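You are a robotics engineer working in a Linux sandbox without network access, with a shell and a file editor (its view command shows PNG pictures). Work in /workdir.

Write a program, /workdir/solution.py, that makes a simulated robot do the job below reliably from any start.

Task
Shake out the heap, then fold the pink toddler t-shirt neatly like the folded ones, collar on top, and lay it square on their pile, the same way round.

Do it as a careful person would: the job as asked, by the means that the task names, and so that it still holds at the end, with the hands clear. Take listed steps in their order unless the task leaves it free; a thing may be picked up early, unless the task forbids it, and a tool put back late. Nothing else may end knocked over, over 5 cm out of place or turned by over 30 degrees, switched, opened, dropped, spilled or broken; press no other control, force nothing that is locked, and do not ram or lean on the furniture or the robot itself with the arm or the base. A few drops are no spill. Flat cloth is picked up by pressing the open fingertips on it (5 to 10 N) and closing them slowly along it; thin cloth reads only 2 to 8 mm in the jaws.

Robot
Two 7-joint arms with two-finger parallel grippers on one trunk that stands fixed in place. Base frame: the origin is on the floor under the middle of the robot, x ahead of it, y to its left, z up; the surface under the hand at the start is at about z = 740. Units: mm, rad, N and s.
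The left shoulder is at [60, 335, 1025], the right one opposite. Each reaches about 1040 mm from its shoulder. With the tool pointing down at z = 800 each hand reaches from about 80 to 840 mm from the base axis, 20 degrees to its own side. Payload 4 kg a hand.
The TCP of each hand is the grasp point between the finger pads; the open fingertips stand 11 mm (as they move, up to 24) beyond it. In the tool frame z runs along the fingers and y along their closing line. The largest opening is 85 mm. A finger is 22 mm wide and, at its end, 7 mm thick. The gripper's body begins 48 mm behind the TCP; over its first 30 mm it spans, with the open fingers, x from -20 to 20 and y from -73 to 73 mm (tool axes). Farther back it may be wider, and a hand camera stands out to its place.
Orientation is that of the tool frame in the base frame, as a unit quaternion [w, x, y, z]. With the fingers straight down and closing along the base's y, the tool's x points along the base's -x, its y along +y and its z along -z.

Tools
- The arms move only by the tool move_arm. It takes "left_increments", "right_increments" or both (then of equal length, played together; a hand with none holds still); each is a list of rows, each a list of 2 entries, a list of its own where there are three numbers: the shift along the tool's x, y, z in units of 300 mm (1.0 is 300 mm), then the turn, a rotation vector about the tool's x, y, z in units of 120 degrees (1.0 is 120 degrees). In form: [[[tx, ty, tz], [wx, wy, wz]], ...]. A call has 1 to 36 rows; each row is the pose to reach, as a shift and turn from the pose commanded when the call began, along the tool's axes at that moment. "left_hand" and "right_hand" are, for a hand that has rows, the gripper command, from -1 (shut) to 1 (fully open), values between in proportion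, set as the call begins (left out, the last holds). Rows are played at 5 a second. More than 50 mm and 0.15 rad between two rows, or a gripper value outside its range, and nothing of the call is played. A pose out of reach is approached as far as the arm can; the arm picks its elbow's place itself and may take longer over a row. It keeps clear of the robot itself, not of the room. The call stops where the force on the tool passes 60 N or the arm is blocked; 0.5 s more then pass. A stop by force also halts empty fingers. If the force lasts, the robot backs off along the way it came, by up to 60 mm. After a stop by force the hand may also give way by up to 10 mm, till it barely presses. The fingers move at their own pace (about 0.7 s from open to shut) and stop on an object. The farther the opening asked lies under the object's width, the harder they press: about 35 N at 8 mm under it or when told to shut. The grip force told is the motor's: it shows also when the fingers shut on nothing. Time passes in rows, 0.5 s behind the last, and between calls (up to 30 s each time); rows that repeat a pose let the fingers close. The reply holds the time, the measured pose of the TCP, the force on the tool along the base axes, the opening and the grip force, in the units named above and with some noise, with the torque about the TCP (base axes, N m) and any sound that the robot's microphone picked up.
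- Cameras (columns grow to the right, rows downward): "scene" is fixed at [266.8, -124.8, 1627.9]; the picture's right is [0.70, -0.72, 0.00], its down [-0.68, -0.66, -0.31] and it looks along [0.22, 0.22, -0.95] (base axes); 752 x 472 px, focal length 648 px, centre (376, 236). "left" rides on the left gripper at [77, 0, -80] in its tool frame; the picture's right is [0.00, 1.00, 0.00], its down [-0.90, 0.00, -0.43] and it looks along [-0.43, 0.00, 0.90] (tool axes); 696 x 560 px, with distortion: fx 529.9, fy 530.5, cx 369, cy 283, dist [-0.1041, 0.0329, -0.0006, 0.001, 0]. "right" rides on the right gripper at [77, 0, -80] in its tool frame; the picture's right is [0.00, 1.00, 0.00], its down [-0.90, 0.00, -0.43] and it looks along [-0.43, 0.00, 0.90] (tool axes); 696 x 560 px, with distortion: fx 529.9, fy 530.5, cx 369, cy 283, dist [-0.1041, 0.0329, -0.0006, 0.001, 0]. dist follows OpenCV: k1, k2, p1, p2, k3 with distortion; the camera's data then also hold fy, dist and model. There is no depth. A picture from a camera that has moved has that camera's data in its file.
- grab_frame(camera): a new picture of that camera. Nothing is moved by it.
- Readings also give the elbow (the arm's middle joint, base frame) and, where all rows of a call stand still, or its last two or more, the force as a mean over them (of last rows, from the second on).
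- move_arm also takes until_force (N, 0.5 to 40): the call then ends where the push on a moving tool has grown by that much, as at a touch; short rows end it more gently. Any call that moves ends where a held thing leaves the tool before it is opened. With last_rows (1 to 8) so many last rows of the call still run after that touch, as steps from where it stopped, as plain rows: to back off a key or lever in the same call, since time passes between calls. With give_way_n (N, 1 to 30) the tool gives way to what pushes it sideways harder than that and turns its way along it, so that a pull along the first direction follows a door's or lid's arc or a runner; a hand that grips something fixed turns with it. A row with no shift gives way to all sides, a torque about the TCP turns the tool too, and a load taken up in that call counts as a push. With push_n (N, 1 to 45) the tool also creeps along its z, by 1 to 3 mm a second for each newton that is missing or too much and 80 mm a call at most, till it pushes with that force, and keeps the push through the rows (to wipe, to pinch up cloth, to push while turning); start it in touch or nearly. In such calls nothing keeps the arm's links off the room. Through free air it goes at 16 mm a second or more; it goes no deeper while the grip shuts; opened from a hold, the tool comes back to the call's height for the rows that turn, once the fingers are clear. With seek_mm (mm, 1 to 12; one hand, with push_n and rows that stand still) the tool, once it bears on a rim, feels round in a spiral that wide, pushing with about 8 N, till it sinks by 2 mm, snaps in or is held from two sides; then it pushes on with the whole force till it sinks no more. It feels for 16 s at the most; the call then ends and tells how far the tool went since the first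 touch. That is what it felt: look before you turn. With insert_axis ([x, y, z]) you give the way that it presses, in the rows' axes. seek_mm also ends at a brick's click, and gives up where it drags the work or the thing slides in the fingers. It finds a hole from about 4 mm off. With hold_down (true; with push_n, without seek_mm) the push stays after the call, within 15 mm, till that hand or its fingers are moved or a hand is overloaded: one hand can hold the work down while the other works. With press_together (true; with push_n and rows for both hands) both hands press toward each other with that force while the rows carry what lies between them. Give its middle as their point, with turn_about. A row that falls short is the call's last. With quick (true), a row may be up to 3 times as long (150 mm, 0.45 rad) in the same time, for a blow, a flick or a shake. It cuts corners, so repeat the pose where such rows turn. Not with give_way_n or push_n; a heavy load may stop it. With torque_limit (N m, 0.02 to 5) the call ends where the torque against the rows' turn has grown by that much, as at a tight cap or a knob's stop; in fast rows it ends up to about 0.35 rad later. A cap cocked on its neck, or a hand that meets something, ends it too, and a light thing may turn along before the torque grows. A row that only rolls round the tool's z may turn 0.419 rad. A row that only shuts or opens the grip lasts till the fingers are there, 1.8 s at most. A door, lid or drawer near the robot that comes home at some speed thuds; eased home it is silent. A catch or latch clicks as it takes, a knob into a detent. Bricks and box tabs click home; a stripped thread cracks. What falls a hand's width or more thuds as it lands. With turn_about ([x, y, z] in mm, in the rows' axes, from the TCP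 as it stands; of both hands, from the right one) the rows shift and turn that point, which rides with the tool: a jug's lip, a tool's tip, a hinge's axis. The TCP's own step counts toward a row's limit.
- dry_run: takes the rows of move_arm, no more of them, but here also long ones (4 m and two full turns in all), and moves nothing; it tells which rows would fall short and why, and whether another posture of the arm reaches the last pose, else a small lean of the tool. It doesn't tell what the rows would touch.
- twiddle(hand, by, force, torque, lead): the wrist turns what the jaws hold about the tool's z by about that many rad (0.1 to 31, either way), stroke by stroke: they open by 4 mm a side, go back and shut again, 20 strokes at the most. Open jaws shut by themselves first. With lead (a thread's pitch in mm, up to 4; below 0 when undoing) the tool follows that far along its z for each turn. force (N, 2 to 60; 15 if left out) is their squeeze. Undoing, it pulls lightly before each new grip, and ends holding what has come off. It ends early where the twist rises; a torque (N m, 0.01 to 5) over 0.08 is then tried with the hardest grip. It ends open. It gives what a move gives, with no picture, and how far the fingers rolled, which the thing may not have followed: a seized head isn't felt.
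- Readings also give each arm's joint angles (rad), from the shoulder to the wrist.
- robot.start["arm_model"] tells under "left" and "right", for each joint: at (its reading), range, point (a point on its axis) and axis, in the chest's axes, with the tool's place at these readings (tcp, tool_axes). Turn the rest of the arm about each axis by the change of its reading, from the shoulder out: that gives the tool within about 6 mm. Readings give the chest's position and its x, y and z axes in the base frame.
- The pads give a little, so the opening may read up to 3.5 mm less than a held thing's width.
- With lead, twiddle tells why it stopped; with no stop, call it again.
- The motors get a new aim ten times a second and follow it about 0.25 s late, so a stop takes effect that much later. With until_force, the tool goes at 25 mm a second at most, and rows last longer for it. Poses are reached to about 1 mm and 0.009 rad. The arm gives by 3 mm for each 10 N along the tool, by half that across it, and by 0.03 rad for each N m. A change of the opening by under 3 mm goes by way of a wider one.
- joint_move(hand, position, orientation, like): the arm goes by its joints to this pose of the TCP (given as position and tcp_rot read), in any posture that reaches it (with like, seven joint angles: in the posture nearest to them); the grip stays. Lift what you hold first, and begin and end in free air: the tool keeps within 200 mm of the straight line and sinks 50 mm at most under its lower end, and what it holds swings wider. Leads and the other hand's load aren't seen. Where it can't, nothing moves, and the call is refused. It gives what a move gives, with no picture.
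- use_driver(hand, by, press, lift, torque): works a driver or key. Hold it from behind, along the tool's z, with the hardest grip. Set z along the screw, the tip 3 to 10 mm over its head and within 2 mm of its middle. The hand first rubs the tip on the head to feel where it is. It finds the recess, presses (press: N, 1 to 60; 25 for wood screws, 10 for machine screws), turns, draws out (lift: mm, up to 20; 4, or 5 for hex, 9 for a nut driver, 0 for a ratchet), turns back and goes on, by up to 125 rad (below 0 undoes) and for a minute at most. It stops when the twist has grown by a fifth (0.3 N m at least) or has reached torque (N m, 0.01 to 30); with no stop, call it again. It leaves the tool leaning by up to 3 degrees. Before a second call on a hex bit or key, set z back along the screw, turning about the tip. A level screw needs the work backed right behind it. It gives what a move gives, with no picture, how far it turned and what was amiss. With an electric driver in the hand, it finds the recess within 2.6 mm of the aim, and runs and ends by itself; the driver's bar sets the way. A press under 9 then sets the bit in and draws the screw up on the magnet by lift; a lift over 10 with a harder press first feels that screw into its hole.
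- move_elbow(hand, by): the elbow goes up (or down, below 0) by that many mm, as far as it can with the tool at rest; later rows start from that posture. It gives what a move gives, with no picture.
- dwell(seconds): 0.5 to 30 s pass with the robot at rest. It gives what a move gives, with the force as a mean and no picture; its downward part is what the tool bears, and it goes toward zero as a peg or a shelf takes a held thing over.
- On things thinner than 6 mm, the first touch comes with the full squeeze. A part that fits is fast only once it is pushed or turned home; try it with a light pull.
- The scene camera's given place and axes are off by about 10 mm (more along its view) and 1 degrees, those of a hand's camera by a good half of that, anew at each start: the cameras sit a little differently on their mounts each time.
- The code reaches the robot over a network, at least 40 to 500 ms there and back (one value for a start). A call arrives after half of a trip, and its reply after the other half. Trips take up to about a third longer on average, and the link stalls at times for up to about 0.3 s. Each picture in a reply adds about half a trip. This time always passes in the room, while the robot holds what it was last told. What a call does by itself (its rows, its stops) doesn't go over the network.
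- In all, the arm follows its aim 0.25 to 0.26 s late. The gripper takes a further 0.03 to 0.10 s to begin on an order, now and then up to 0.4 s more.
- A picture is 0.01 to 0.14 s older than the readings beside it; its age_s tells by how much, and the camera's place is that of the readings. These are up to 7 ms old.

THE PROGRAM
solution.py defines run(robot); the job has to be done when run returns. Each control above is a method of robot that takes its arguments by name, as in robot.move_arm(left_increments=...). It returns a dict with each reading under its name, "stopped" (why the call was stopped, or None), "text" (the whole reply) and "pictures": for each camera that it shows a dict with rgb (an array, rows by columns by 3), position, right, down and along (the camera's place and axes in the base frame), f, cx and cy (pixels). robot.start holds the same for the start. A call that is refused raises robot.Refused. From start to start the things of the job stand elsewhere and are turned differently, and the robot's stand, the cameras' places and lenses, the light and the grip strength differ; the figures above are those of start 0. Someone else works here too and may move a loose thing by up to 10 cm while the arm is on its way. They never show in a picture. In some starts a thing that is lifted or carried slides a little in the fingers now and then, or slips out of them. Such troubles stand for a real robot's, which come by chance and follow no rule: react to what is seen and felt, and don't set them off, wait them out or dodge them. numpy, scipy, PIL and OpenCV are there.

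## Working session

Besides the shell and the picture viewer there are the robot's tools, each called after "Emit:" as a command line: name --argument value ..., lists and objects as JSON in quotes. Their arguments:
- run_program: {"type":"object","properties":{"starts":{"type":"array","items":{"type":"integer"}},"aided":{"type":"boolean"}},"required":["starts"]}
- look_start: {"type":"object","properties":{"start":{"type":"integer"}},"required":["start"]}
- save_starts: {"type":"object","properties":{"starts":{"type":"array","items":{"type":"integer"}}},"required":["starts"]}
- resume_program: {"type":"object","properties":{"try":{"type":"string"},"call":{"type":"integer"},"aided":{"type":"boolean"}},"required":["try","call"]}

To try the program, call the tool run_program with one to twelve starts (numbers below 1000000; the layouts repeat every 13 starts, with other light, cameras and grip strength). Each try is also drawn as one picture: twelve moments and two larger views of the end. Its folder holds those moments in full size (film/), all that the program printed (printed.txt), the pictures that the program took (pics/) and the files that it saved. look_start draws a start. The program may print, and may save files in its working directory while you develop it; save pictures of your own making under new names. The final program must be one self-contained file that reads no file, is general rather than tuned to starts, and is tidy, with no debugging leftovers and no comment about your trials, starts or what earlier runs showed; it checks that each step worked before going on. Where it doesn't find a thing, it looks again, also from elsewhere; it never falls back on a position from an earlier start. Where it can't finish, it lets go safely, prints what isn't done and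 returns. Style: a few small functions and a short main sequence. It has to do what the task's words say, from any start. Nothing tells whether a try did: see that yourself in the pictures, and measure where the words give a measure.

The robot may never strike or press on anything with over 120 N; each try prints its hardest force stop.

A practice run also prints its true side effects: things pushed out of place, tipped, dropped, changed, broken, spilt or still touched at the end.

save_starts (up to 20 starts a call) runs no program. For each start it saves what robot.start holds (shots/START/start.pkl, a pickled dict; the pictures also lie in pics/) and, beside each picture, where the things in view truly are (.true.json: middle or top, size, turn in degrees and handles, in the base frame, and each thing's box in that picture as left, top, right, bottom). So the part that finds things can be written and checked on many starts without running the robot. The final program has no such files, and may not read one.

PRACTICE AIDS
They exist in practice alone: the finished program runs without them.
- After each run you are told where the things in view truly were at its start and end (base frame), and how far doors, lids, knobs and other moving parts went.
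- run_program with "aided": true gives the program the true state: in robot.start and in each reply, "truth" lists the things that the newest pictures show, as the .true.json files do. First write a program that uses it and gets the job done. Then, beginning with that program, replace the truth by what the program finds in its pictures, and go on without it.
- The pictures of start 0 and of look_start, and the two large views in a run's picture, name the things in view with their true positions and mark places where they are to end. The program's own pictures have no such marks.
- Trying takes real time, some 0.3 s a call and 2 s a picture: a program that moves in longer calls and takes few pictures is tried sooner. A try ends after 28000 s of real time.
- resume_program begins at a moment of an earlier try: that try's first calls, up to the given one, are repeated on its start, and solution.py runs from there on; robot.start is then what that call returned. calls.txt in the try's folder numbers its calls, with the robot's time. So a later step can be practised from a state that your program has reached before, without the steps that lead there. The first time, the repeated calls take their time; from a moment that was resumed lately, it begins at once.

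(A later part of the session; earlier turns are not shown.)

View /workdir/tmp/a.png

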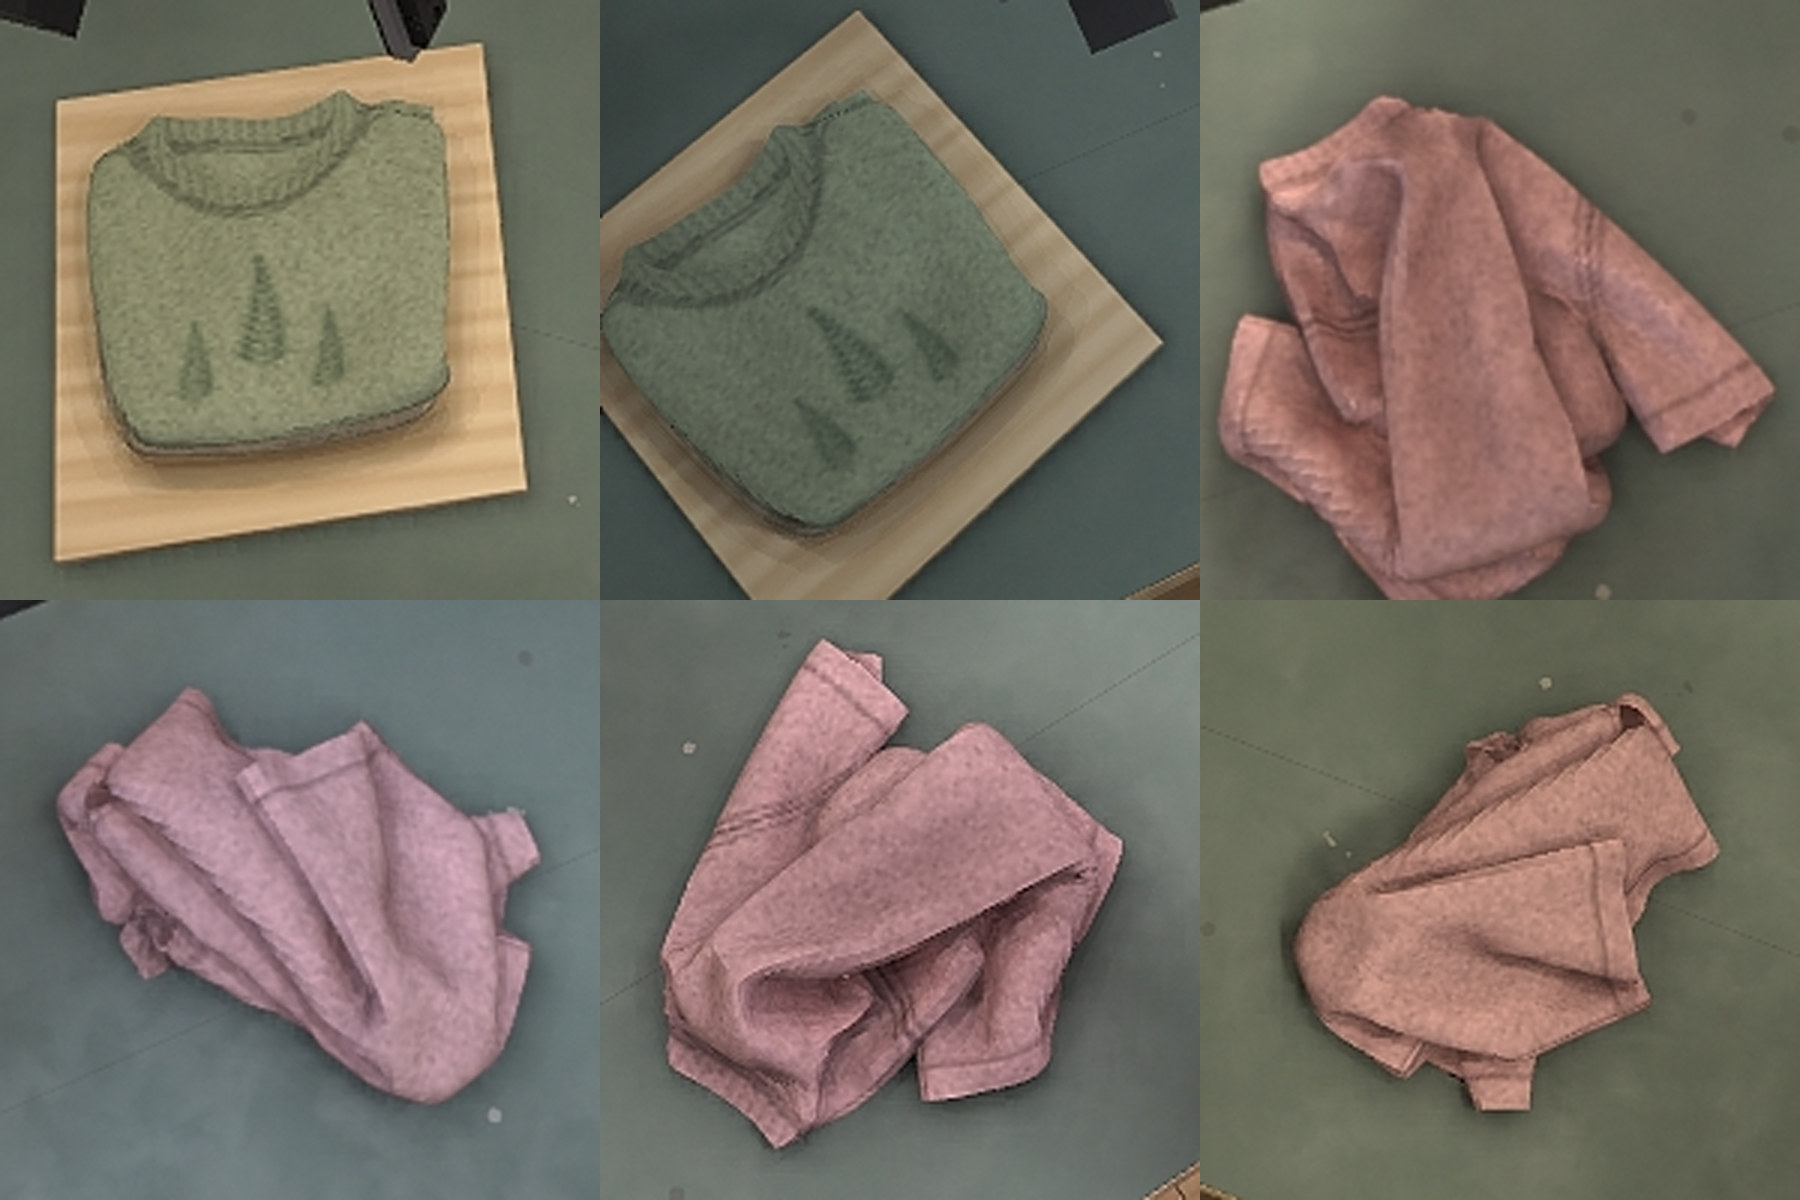

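View /workdir/tmp/b.png

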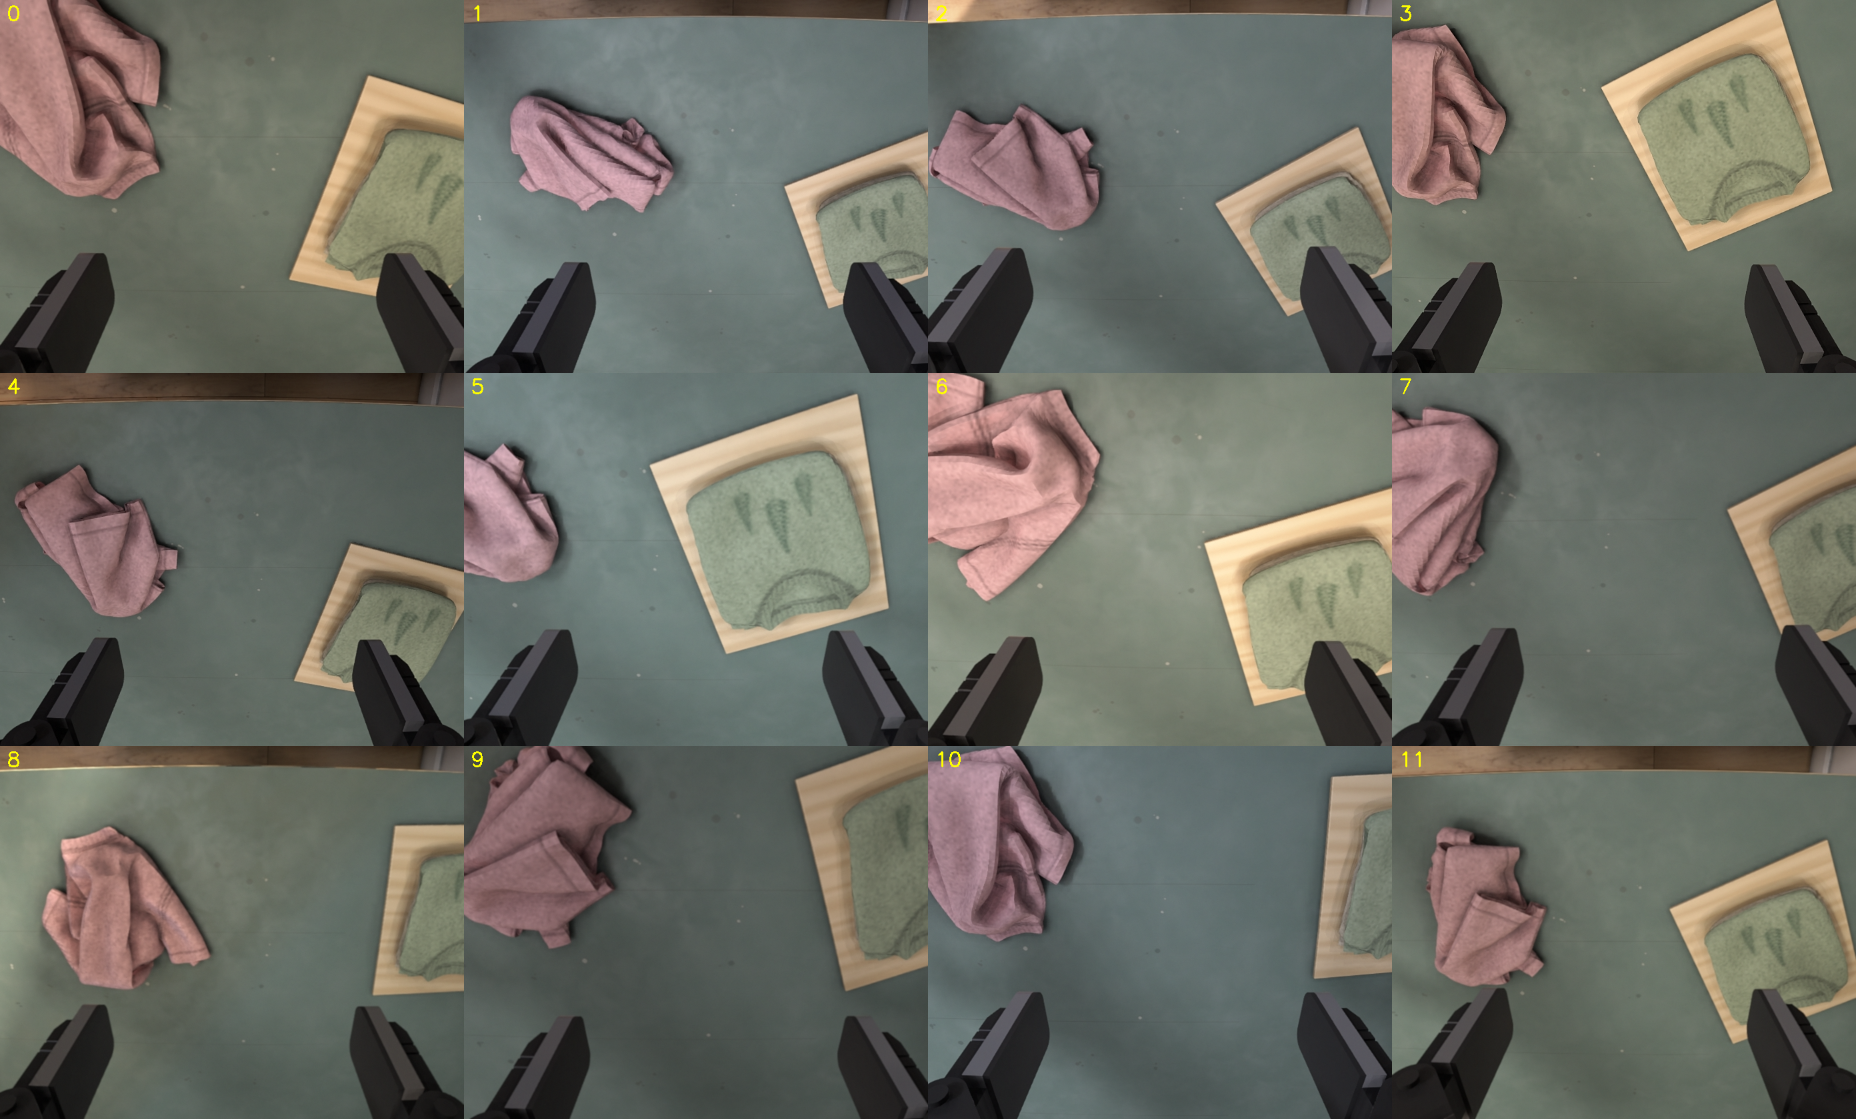

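Emit:
look_start --start 3

```text
time: 0.0
left_position: [494.9, 224.4, 1052.2]
left_tcp_rot: [0.0, 0.0, 1.0, 0.0]
left_force: [-0.1, 0.2, -1.2]
left_moment: [0.0, -0.01, 0.0]
left_gripper_width: 84.8
left_gripper_force: 0.2
left_joint angles: [-0.143, 0.394, -0.571, 1.412, 0.213, 1.398, 2.712]
left_elbow: [217.1, 359.7, 1411.8]
right_position: [509.9, -188.3, 1043.0]
right_tcp_rot: [0.0, 0.0, 1.0, 0.0]
right_force: [1.0, -0.6, -0.4]
right_moment: [0.01, -0.04, 0.0]
right_gripper_width: 85.5
right_gripper_force: 0.0
right_joint angles: [-0.192, 0.524, -0.838, 1.346, 0.384, 1.438, 2.513]
right_elbow: [259.3, -376.8, 1391.6]
chest position: [-0.1, -0.1, 1024.9]
chest axes: [[1.0, 0.0004, 0.0], [-0.0004, 1.0, 0.0], [0.0, 0.0, 1.0]]
pictures: runs/002_start3/pics/000_scene.png, runs/002_start3/pics/000_right.png, runs/002_start3/pics/000_left.png
```

View /workdir/runs/002_start3/pics/000_scene.png

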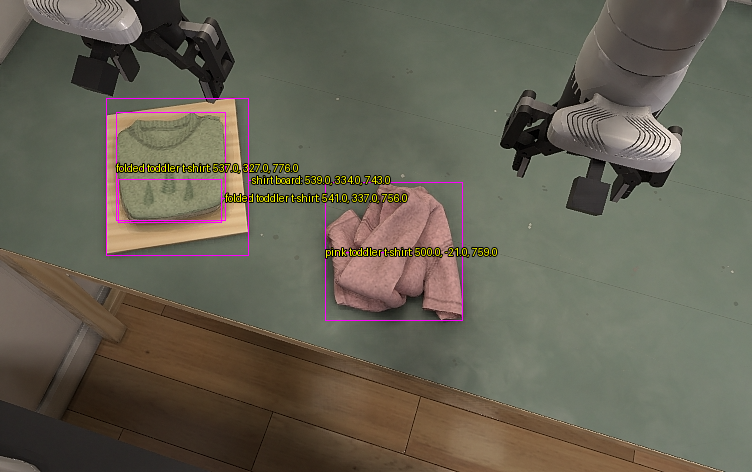

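```bash
cd /workdir; ls -R runs; pip list 2>/dev/null
```

```text
runs:
002_start3

runs/002_start3:
pics

runs/002_start3/pics:
000_left.json
000_left.png
000_right.json
000_right.png
000_scene.json
000_scene.png
```

```bash
cd /workdir; mkdir -p dev; cat > dev/lib0.py <<'EOF'
import time
import numpy as np
import cv2
from scipy.spatial.transform import Rotation as Rot

TABLE = 740.0
DOWN = np.diag([-1.0, 1.0, -1.0])
HANDS = ("left", "right")


def Rz(d): return Rot.from_euler("z", d, degrees=True).as_matrix()
def Ry(d): return Rot.from_euler("y", d, degrees=True).as_matrix()
def Rx(d): return Rot.from_euler("x", d, degrees=True).as_matrix()
def down(yaw): return Rz(yaw) @ DOWN


class Bot:
    def __init__(self, robot):
        self.r = robot
        self.last = robot.start
        self.n = 0
        self.t0 = time.time()

    def pose(self, h):
        w, x, y, z = self.last[h + "_tcp_rot"]
        return np.array(self.last[h + "_position"], float), Rot.from_quat([x, y, z, w]).as_matrix()

    def log(self, tag=""):
        r = self.last
        s = "%s t=%.1f real=%.0f stop=%s" % (tag, r["time"], time.time() - self.t0, r["stopped"])
        for h in HANDS:
            s += " | %s %s F%s w%.1f g%.0f" % (h[0], r[h + "_position"], r[h + "_force"], r[h + "_gripper_width"], r[h + "_gripper_force"])
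        print(s)
        for t in r.get("truth", []) or []:
            if "pink" in t["name"]:
                print("    ", {k: v for k, v in t.items() if k not in ("name", "box")})

    def play(self, paths, grip=None, tag="", **kw):
        """paths: hand -> list of (p, R)"""
        n = max(len(p) for p in paths.values())
        for k in range(0, n, 36):
            args = dict(kw)
            for h, path in paths.items():
                path = list(path) + [path[-1]] * (n - len(path))
                p0, R0 = self.pose(h)
                args[h + "_increments"] = [[list(map(float, R0.T @ (p - p0) / 300)), list(map(float, Rot.from_matrix(R0.T @ R).as_rotvec() / (2 * np.pi / 3)))] for p, R in path[k:k + 36]]
                if grip and h in grip:
                    args[h + "_hand"] = float(grip[h] / 42.5 - 1)
            self.last = self.r.move_arm(**args)
            self.n += 1
            self.log("#%d %s" % (self.n, tag))
            if self.last["stopped"]:
                break
        return self.last

    def go(self, step=40.0, grip=None, tag="", turn=0.13, hold=0, left=None, right=None, **kw):
        """left/right: list of waypoints (p, R or None), same count"""
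        ways = {h: w for h, w in (("left", left), ("right", right)) if w is not None}
        cur = {h: self.pose(h) for h in ways}
        paths = {h: [] for h in ways}
        for i in range(max(len(w) for w in ways.values())):
            seg = {}
            n = 1
            for h, w in ways.items():
                p, R = w[min(i, len(w) - 1)]
                p = cur[h][0] if p is None else np.array(p, float)
                R = cur[h][1] if R is None else R
                rv = Rot.from_matrix(cur[h][1].T @ R).as_rotvec()
                seg[h] = (p, R, rv)
                n = max(n, int(np.ceil(np.linalg.norm(p - cur[h][0]) / step)), int(np.ceil(np.linalg.norm(rv) / turn)))
            for h, (p, R, rv) in seg.items():
                p0, R0 = cur[h]
                paths[h] += [(p0 + (p - p0) * k / n, R0 @ Rot.from_rotvec(rv * k / n).as_matrix()) for k in range(1, n + 1)]
                cur[h] = (p, R)
        for h in paths:
            paths[h] += [paths[h][-1]] * hold
        return self.play(paths, grip, tag, **kw)

    def grab(self, cam):
        r = self.r.grab_frame(camera=cam)
        self.n += 1
        print("#%d grab %s" % (self.n, cam), "real=%.0f" % (time.time() - self.t0))
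        for t in r.get("truth", []) or []:
            if "pink" in t["name"]:
                print("    ", {k: v for k, v in t.items() if k not in ("name", "box")})
        return r["pictures"][cam]
EOF
cat > dev/e1.py <<'EOF'

def run(robot):
    b = Bot(robot)
    print(robot.start.keys(), dir(robot))
    sh = [t for t in robot.start["truth"] if "pink" in t["name"]][0]
    c = np.array(sh["centre"])
    b.go(left=[([450, 450, 1100], None)], right=[([c[0], c[1], 900], down(0))], tag="over")
    print(b.last["text"]); print(b.last.keys(), b.last["pictures"].keys())
    b.grab("right")
    b.go(right=[([c[0], c[1], 810], None)], tag="down")
    b.go(right=[([c[0], c[1], 745], None)], tag="touch", until_force=5, step=10)
    print(b.last["text"])
    b.go(right=[(None, None)], grip={"right": 0}, hold=5, tag="shut")
    b.grab("right")
    b.go(right=[([c[0], c[1], 1250], None)], tag="lift")
    b.grab("scene")
    b.grab("right")
    b.go(left=[([500, 400, 1000], Rx(-60) @ down(0))], tag="look")
    b.grab("left")
    print(b.last["text"])
EOF
cat dev/lib0.py dev/e1.py > solution.py
```

```text
(no output)
```

Emit:
run_program --starts '[3]' --aided true

```text
start 3: the program ran to its end; ended at 18 s after 11 calls; force stops 0; side effects: tee is still touched; picture: runs/003_start3/film.png
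truly, at the start (base frame, mm): pink toddler t-shirt middle [500.0, -21.0, 759.0], its own corners (two of the hem, then the upper outer ends) [[483.0, -15.0, 741.0], [554.0, 57.0, 749.0], [513.0, 17.0, 750.0], [445.0, -105.0, 741.0]], the middle of its top edge [618.0, -11.0, 742.0], 32% lying open; folded toddler t-shirt middle [537.0, 327.0, 776.0], turned -62.0 degrees; folded toddler t-shirt middle [541.0, 337.0, 756.0], turned -64.0 degrees; shirt board middle [539.0, 334.0, 743.0], turned -63.0 degrees
truly, at the end (base frame, mm): pink toddler t-shirt middle [502.0, -16.0, 1159.0], its own corners (two of the hem, then the upper outer ends) [[466.0, -26.0, 1102.0], [517.0, -8.0, 1087.0], [514.0, -14.0, 1157.0], [470.0, -52.0, 1059.0]], the middle of its top edge [626.0, -2.0, 1125.0], 16% lying open; folded toddler t-shirt middle [537.0, 327.0, 776.0], turned -62.0 degrees; folded toddler t-shirt middle [541.0, 337.0, 756.0], turned -64.0 degrees; shirt board middle [539.0, 334.0, 743.0], turned -63.0 degrees
098.0]], 'top_z': 1228.0, 'own_corners': [[466.0, -25.0, 1103.0], [517.0, -8.0, 1088.0], [514.0, -14.0, 1158.0], [470.0, -52.0, 1059.0]], 'lies_open': 0.16, 'neck': [626.0, -3.0, 1125.0]}
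#9 grab right real=115
     {'centre': [502.0, -16.0, 1159.0], 'corners': [[415.0, -36.0, 1140.0], [638.0, -24.0, 1131.0], [626.0, -3.0, 1126.0], [435.0, 35.0, 1098.0]], 'top_z': 1228.0, 'own_corners': [[466.0, -26.0, 1102.0], [517.0, -9.0, 1087.0], [514.0, -14.0, 1158.0], [470.0, -52.0, 1059.0]], 'lies_open': 0.16, 'neck': [626.0, -3.0, 1126.0]}
#10 look t=17.8 real=150 stop=stopped in row 7 (left hand): the arm was blocked (upper arm on something outside); the commanded pose is now the measured one | l [479.4, 408.6, 1041.0] F[-0.5, -0.4, 0.7] w84.8 g0 | r [501.5, -18.9, 1190.4] F[-0.5, -0.4, -0.3] w13.4 g21
     {'centre': [502.0, -16.0, 1159.0], 'corners': [[415.0, -35.0, 1139.0], [638.0, -24.0, 1131.0], [626.0, -3.0, 1125.0], [434.0, 36.0, 1098.0]], 'top_z': 1228.0, 'own_corners': [[465.0, -25.0, 1102.0], [517.0, -7.0, 1088.0], [513.0, -14.0, 1157.0], [469.0, -52.0, 1059.0]], 'lies_open': 0.16, 'neck': [626.0, -3.0, 1125.0]}
#11 grab left real=153
     {'centre': [502.0, -16.0, 1159.0], 'corners': [[402.0, -21.0, 1113.0], [637.0, -23.0, 1130.0], [625.0, -2.0, 1125.0], [434.0, 36.0, 1098.0]], 'top_z': 1228.0, 'own_corners': [[465.0, -25.0, 1103.0], [517.0, -8.0, 1087.0], [514.0, -14.0, 1157.0], [469.0, -51.0, 1059.0]], 'lies_open': 0.16, 'neck': [625.0, -2.0, 1125.0]}
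time: 17.8
left_position: [479.4, 408.6, 1041.0]
left_tcp_rot: [0.002, 0.001, 0.955, -0.297]
left_force: [-0.5, -0.4, 0.7]
left_moment: [-0.01, 0.0, -0.02]
left_gripper_width: 84.8
left_gripper_force: 0.0
left_joint angles: [-1.194, 0.878, -1.396, 1.401, 0.258, 1.473, 3.046]
left_elbow: [166.7, 629.7, 1298.9]
right_position: [501.5, -18.9, 1190.4]
right_tcp_rot: [0.0, 0.0, 1.0, 0.0]
right_force: [-0.5, -0.4, -0.3]
right_moment: [0.01, 0.01, -0.02]
right_gripper_width: 13.4
right_gripper_force: 21.2
right_joint angles: [0.599, 0.672, -0.056, 0.419, 0.038, 2.053, 2.519]
right_elbow: [280.7, -185.0, 1353.5]
left joints allow a turn about the tool's z of: [0.698, -6.283]
the left upper arm leant on something, up to 41 N
chest position: [-0.1, -0.1, 1024.9]
chest axes: [[1.0, 0.0, 0.0], [0.0, 1.0, 0.0], [0.0, 0.0, 1.0]]
hardest press of base, trunk or arm so far: 38 N
stops so far: 1
stopped in row 7 (left hand): the arm was blocked (upper arm on something outside); the commanded pose is now the measured one
```

```bash
cd /workdir; ls -R runs/003_start3; cat runs/003_start3/calls.txt; cut -c1-330 runs/003_start3/printed.txt | head -90
```

```text
runs/003_start3:
calls.txt
film
film.png
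pics
printed.txt
solution.py

runs/003_start3/film:
00_0s.png
01_0s.png
02_7s.png
03_7s.png
04_7s.png
05_15s.png
06_15s.png
07_15s.png
08_15s.png
09_15s.png
10_18s.png
11_18s.png

runs/003_start3/pics:
000_left.json
000_left.png
000_right.json
000_right.png
000_scene.json
000_scene.png
002_right.json
002_right.png
007_right.json
007_right.png
010_scene.json
010_scene.png
011_right.json
011_right.png
013_left.json
013_left.png
1 2.7 s move_arm
2 2.8 s grab_frame
3 4.0 s move_arm
4 7.2 s move_arm
5 11.0 s move_arm
6 11.1 s grab_frame
7 14.8 s move_arm
8 14.9 s grab_frame
9 15.0 s grab_frame
10 17.8 s move_arm
11 17.9 s grab_frame
dict_keys(['stopped', 'text', 'time', 'left_position', 'left_tcp_rot', 'left_force', 'left_moment', 'left_gripper_width', 'left_gripper_force', 'left_joint angles', 'left_elbow', 'right_position', 'right_tcp_rot', 'right_force', 'right_moment', 'right_gripper_width', 'right_gripper_force', 'right_joint angles', 'right_elbow', 'c
#1 over t=2.7 real=2 stop=None | l [450.7, 449.2, 1099.1] F[-0.1, -0.1, -0.5] w84.8 g0 | r [498.9, -20.8, 900.2] F[0.4, 0.2, 0.6] w85.5 g0
     {'centre': [500.0, -21.0, 759.0], 'corners': [[413.0, 32.0, 748.0], [446.0, -134.0, 743.0], [623.0, -33.0, 742.0], [512.0, 83.0, 750.0]], 'top_z': 799.0, 'own_corners': [[483.0, -15.0, 741.0], [554.0, 57.0, 749.0], [513.0, 17.0, 750.0], [445.0, -105.0, 741.0]], 'lies_open': 0.32, 'neck': [618.0, -11.0, 742.0]}
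time: 2.7
left_position: [450.7, 449.2, 1099.1]
left_tcp_rot: [0.0, -0.001, 1.0, 0.0]
left_force: [-0.1, -0.1, -0.5]
left_moment: [-0.02, 0.0, -0.01]
left_gripper_width: 84.8
left_gripper_force: 0.0
left_joint angles: [-1.042, 0.429, -1.155, 1.4, 0.391, 1.56, 3.058]
left_elbow: [139.8, 479.8, 1410.2]
right_position: [498.9, -20.8, 900.2]
right_tcp_rot: [0.0, 0.0, 1.0, 0.0]
right_force: [0.4, 0.2, 0.6]
right_moment: [-0.02, 0.04, 0.01]
right_gripper_width: 85.5
right_gripper_force: 0.0
right_joint angles: [0.229, 0.782, -0.723, 1.375, 0.529, 1.182, 2.136]
right_elbow: [345.3, -270.1, 1327.9]
left joints allow a turn about the tool's z of: [0.524, -6.283]
right joints allow a turn about the tool's z of: [6.283, -1.222]
chest position: [-0.1, -0.1, 1024.9]
chest axes: [[1.0, 0.0, 0.0], [0.0, 1.0, 0.0], [0.0, 0.0, 1.0]]
dict_keys(['stopped', 'text', 'time', 'left_position', 'left_tcp_rot', 'left_force', 'left_moment', 'left_gripper_width', 'left_gripper_force', 'left_joint angles', 'left_elbow', 'right_position', 'right_tcp_rot', 'right_force', 'right_moment', 'right_gripper_width', 'right_gripper_force', 'right_joint angles', 'right_elbow', "l
#2 grab right real=3
     {'centre': [500.0, -21.0, 759.0], 'corners': [[413.0, 32.0, 748.0], [446.0, -134.0, 743.0], [623.0, -33.0, 742.0], [512.0, 83.0, 750.0]], 'top_z': 799.0, 'own_corners': [[483.0, -15.0, 741.0], [554.0, 57.0, 749.0], [513.0, 17.0, 750.0], [445.0, -105.0, 741.0]], 'lies_open': 0.32, 'neck': [618.0, -11.0, 742.0]}
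#3 down t=4.0 real=4 stop=None | l [450.8, 448.6, 1099.5] F[0.1, 0.3, 0.3] w84.8 g0 | r [499.4, -20.8, 810.1] F[0.4, -0.2, 0.9] w85.5 g0
     {'centre': [500.0, -21.0, 759.0], 'corners': [[413.0, 32.0, 748.0], [446.0, -134.0, 743.0], [623.0, -33.0, 742.0], [512.0, 83.0, 750.0]], 'top_z': 799.0, 'own_corners': [[483.0, -15.0, 741.0], [554.0, 57.0, 749.0], [513.0, 17.0, 750.0], [445.0, -105.0, 741.0]], 'lies_open': 0.32, 'neck': [618.0, -11.0, 742.0]}
#4 touch t=7.2 real=17 stop=stopped in row 7 (right hand): the force on the tool changed by as much as was asked; the commanded pose now lies on the row's line, as far along as the tool got | l [450.8, 448.6, 1099.4] F[-0.3, -0.3, 0.9] w84.8 g0 | r [501.4, -21.2, 756.4] F[-1.0, 0.0, 2.7] w85.5 g0
     {'centre': [502.0, -22.0, 757.0], 'corners': [[413.0, 32.0, 748.0], [447.0, -134.0, 744.0], [623.0, -33.0, 742.0], [519.0, 80.0, 753.0]], 'top_z': 799.0, 'own_corners': [[483.0, -15.0, 741.0], [552.0, 59.0, 749.0], [514.0, 18.0, 743.0], [445.0, -106.0, 741.0]], 'lies_open': 0.32, 'neck': [619.0, -12.0, 742.0]}
time: 7.2
left_position: [450.8, 448.6, 1099.4]
left_tcp_rot: [0.0, 0.0, 1.0, 0.0]
left_force: [-0.3, -0.3, 0.9]
left_moment: [-0.03, -0.01, 0.01]
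left_gripper_width: 84.8
left_gripper_force: 0.0
left_joint angles: [-1.04, 0.429, -1.155, 1.4, 0.391, 1.56, 3.056]
left_elbow: [139.8, 479.8, 1410.2]
right_position: [501.4, -21.2, 756.4]
right_tcp_rot: [0.0, 0.0, 1.0, 0.001]
right_force: [-1.0, 0.0, 2.7]
right_moment: [0.03, -0.01, 0.01]
right_gripper_width: 85.5
right_gripper_force: 0.2
right_joint angles: [0.272, 0.979, -0.611, 1.494, 0.663, 0.881, 2.039]
right_elbow: [395.9, -244.7, 1264.4]
right joints allow a turn about the tool's z of: [6.283, -1.222]
chest position: [-0.1, -0.1, 1024.9]
chest axes: [[1.0, 0.0, 0.0], [0.0, 1.0, 0.0], [0.0, 0.0, 1.0]]
stopped in row 7 (right hand): the force on the tool changed by as much as was asked; the commanded pose now lies on the row's line, as far along as the tool got
#5 shut t=11.0 real=64 stop=None | l [450.5, 448.6, 1099.5] F[-0.4, -0.3, -1.0] w84.8 g0 | r [504.5, -16.6, 768.1] F[0.3, 1.5, 19.8] w14.1 g23
     {'centre': [506.0, -14.0, 759.0], 'corners': [[415.0, 34.0, 748.0], [455.0, -100.0, 745.0], [630.0, -18.0, 742.0], [609.0, 43.0, 747.0]], 'top_z': 807.0, 'own_corners': [[474.0, -10.0, 747.0], [546.0, 36.0, 753.0], [518.0, -10.0, 742.0], [451.0, -73.0, 741.0]], 'lies_open': 0.25, 'neck': [623.0, 5.0, 743.0]}
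#6 grab right real=67
     {'centre': [506.0, -14.0, 759.0], 'corners': [[415.0, 34.0, 748.0], [455.0, -100.0, 745.0], [630.0, -18.0, 742.0], [609.0, 43.0, 747.0]], 'top_z': 807.0, 'own_corners': [[474.0, -10.0, 747.0], [546.0, 36.0, 753.0], [518.0, -10.0, 742.0], [451.0, -73.0, 741.0]], 'lies_open': 0.25, 'neck': [623.0, 5.0, 743.0]}
#7 lift t=14.8 real=109 stop=None | l [450.8, 448.6, 1099.4] F[0.4, -0.7, -0.4] w84.8 g0 | r [501.7, -19.4, 1191.0] F[-0.1, 0.4, 0.4] w13.4 g20
     {'centre': [502.0, -16.0, 1160.0], 'corners': [[403.0, -22.0, 1113.0], [638.0, -23.0, 1132.0], [626.0, -3.0, 1126.0], [434.0, 35.0, 1099.0]], 'top_z': 1229.0, 'own_corners': [[466.0, -26.0, 1103.0], [517.0, -8.0, 1088.0], [514.0, -14.0, 1158.0], [469.0, -53.0, 1060.0]], 'lies_open': 0.16, 'neck': [626.0, -3.0, 1126.0]}
#8 grab scene real=112
     {'centre': [502.0, -16.0, 1159.0], 'corners': [[415.0, -36.0, 1140.0], [638.0, -23.0, 1131.0], [626.0, -3.0, 1125.0], [435.0, 35.0, 1098.0]], 'top_z': 1228.0, 'own_corners': [[466.0, -25.0, 1103.0], [517.0, -8.0, 1088.0], [514.0, -14.0, 1158.0], [470.0, -52.0, 1059.0]], 'lies_open': 0.16, 'neck': [626.0, -3.0, 1125.0]}
#9 grab right real=115
     {'centre': [502.0, -16.0, 1159.0], 'corners': [[415.0, -36.0, 1140.0], [638.0, -24.0, 1131.0], [626.0, -3.0, 1126.0], [435.0, 35.0, 1098.0]], 'top_z': 1228.0, 'own_corners': [[466.0, -26.0, 1102.0], [517.0, -9.0, 1087.0], [514.0, -14.0, 1158.0], [470.0, -52.0, 1059.0]], 'lies_open': 0.16, 'neck': [626.0, -3.0, 1126.0]}
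#10 look t=17.8 real=150 stop=stopped in row 7 (left hand): the arm was blocked (upper arm on something outside); the commanded pose is now the measured one | l [479.4, 408.6, 1041.0] F[-0.5, -0.4, 0.7] w84.8 g0 | r [501.5, -18.9, 1190.4] F[-0.5, -0.4, -0.3] w13.4 g21
     {'centre': [502.0, -16.0, 1159.0], 'corners': [[415.0, -35.0, 1139.0], [638.0, -24.0, 1131.0], [626.0, -3.0, 1125.0], [434.0, 36.0, 1098.0]], 'top_z': 1228.0, 'own_corners': [[465.0, -25.0, 1102.0], [517.0, -7.0, 1088.0], [513.0, -14.0, 1157.0], [469.0, -52.0, 1059.0]], 'lies_open': 0.16, 'neck': [626.0, -3.0, 1125.0]}
#11 grab left real=153
     {'centre': [502.0, -16.0, 1159.0], 'corners': [[402.0, -21.0, 1113.0], [637.0, -23.0, 1130.0], [625.0, -2.0, 1125.0], [434.0, 36.0, 1098.0]], 'top_z': 1228.0, 'own_corners': [[465.0, -25.0, 1103.0], [517.0, -8.0, 1087.0], [514.0, -14.0, 1157.0], [469.0, -51.0, 1059.0]], 'lies_open': 0.16, 'neck': [625.0, -2.0, 1125.0]}
time: 17.8
left_position: [479.4, 408.6, 1041.0]
left_tcp_rot: [0.002, 0.001, 0.955, -0.297]
left_force: [-0.5, -0.4, 0.7]
left_moment: [-0.01, 0.0, -0.02]
left_gripper_width: 84.8
left_gripper_force: 0.0
left_joint angles: [-1.194, 0.878, -1.396, 1.401, 0.258, 1.473, 3.046]
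left_elbow: [166.7, 629.7, 1298.9]
right_position: [501.5, -18.9, 1190.4]
right_tcp_rot: [0.0, 0.0, 1.0, 0.0]
right_force: [-0.5, -0.4, -0.3]
right_moment: [0.01, 0.01, -0.02]
right_gripper_width: 13.4
right_gripper_force: 21.2
right_joint angles: [0.599, 0.672, -0.056, 0.419, 0.038, 2.053, 2.519]
right_elbow: [280.7, -185.0, 1353.5]
left joints allow a turn about the tool's z of: [0.698, -6.283]
the left upper arm leant on something, up to 41 N
chest position: [-0.1, -0.1, 1024.9]
chest axes: [[1.0, 0.0, 0.0], [0.0, 1.0, 0.0], [0.0, 0.0, 1.0]]
hardest press of base, trunk or arm so far: 38 N
stops so far: 1
stopped in row 7 (left hand): the arm was blocked (upper arm on something outside); the commanded pose is now the measured one
```

View /workdir/runs/003_start3/film.png

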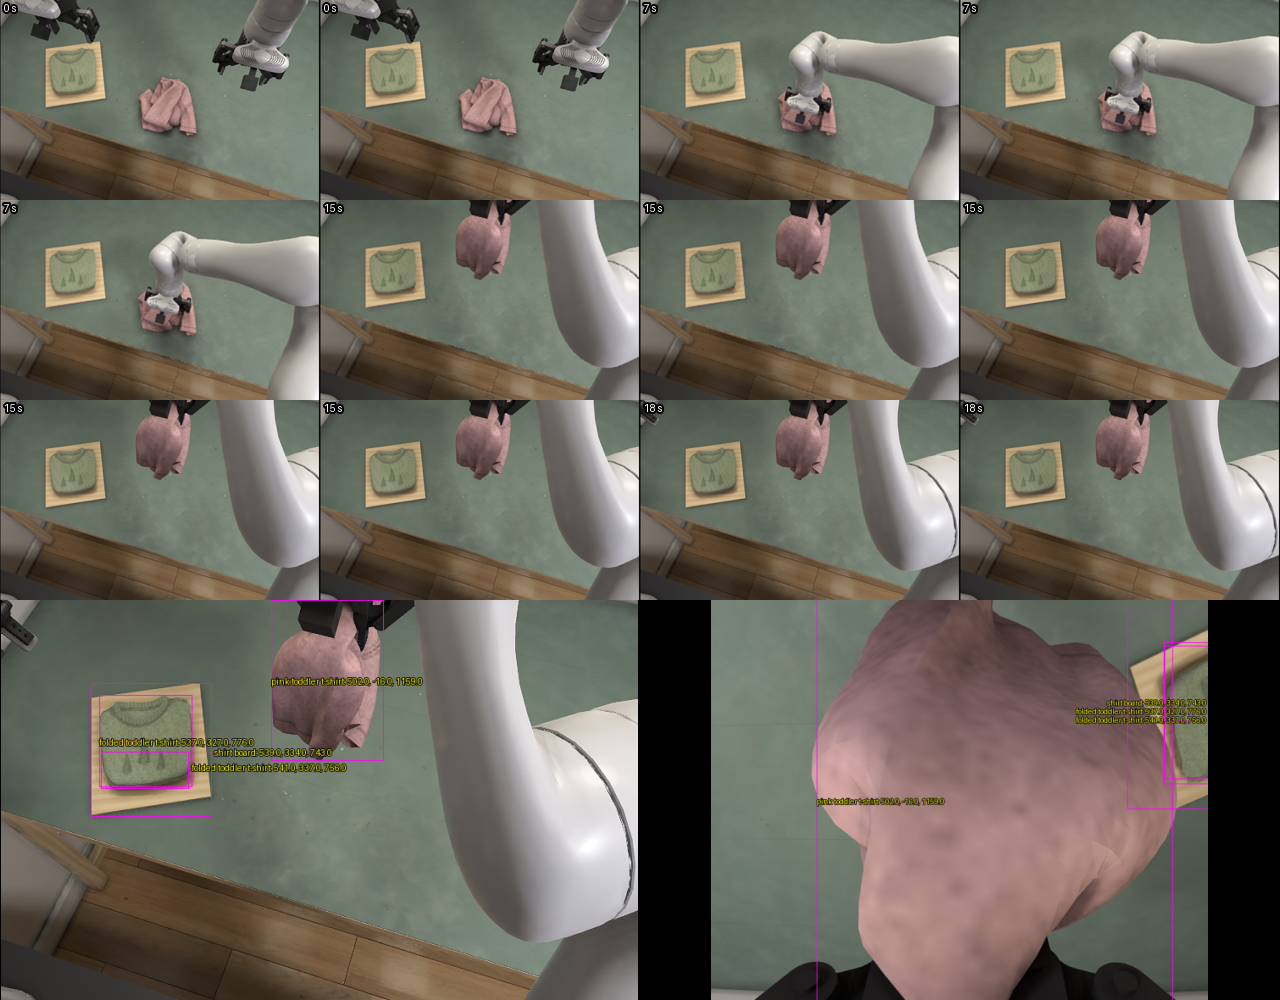

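```bash
cd /workdir; which gcc g++ cc clang tcc rustc go; python3 -c "import numba" ; python3 -c "import matplotlib"; python3 - <<'EOF'
import pickle,numpy as np,cv2
def proj(p,P):
    d=P-np.array(p['position']); x=d@np.array(p['right']); y=d@np.array(p['down']); z=d@np.array(p['along'])
    return p['cx']+p['f']*x/z, p['cy']+p['f']*y/z
ims=[]
for i in range(13):
    d=pickle.load(open(f'shots/{i}/start.pkl','rb'))
    p=d['pictures']['scene']
    X,Y=np.meshgrid(np.arange(1200,100,-3.),np.arange(900,-900,-3.),indexing='ij')
    u,v=proj(p,np.dstack([X,Y,X*0+740]))
    im=cv2.remap(p['rgb'][:,:,::-1].copy(),u.astype('f4'),v.astype('f4'),1)
    for x in range(200,1200,200): cv2.line(im,(0,(1200-x)//3),(600,(1200-x)//3),(0,255,255),1); cv2.putText(im,str(x),(0,(1200-x)//3),0,.4,(0,255,255))
    for y in range(-800,900,200): cv2.line(im,((900-y)//3,0),((900-y)//3,400),(0,255,255),1); cv2.putText(im,str(y),((900-y)//3,360),0,.4,(0,255,255))
    cv2.putText(im,str(i),(10,30),0,1,(0,255,255),2)
    ims.append(im)
ims+= [ims[0]*0]*2
cv2.imwrite('tmp/a.png',np.vstack([np.hstack(ims[i*3:i*3+3]) for i in range(5)]))
EOF
```

```text
which: no gcc in (/usr/local/sbin:/usr/local/bin:/usr/sbin:/usr/bin:/sbin:/bin)
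which: no g++ in (/usr/local/sbin:/usr/local/bin:/usr/sbin:/usr/bin:/sbin:/bin)
which: no cc in (/usr/local/sbin:/usr/local/bin:/usr/sbin:/usr/bin:/sbin:/bin)
which: no clang in (/usr/local/sbin:/usr/local/bin:/usr/sbin:/usr/bin:/sbin:/bin)
which: no tcc in (/usr/local/sbin:/usr/local/bin:/usr/sbin:/usr/bin:/sbin:/bin)
which: no rustc in (/usr/local/sbin:/usr/local/bin:/usr/sbin:/usr/bin:/sbin:/bin)
which: no go in (/usr/local/sbin:/usr/local/bin:/usr/sbin:/usr/bin:/sbin:/bin)
Traceback (most recent call last):
  File "<string>", line 1, in <module>
    import numba
ModuleNotFoundError: No module named 'numba'
Traceback (most recent call last):
  File "<string>", line 1, in <module>
    import matplotlib
ModuleNotFoundError: No module named 'matplotlib'
```

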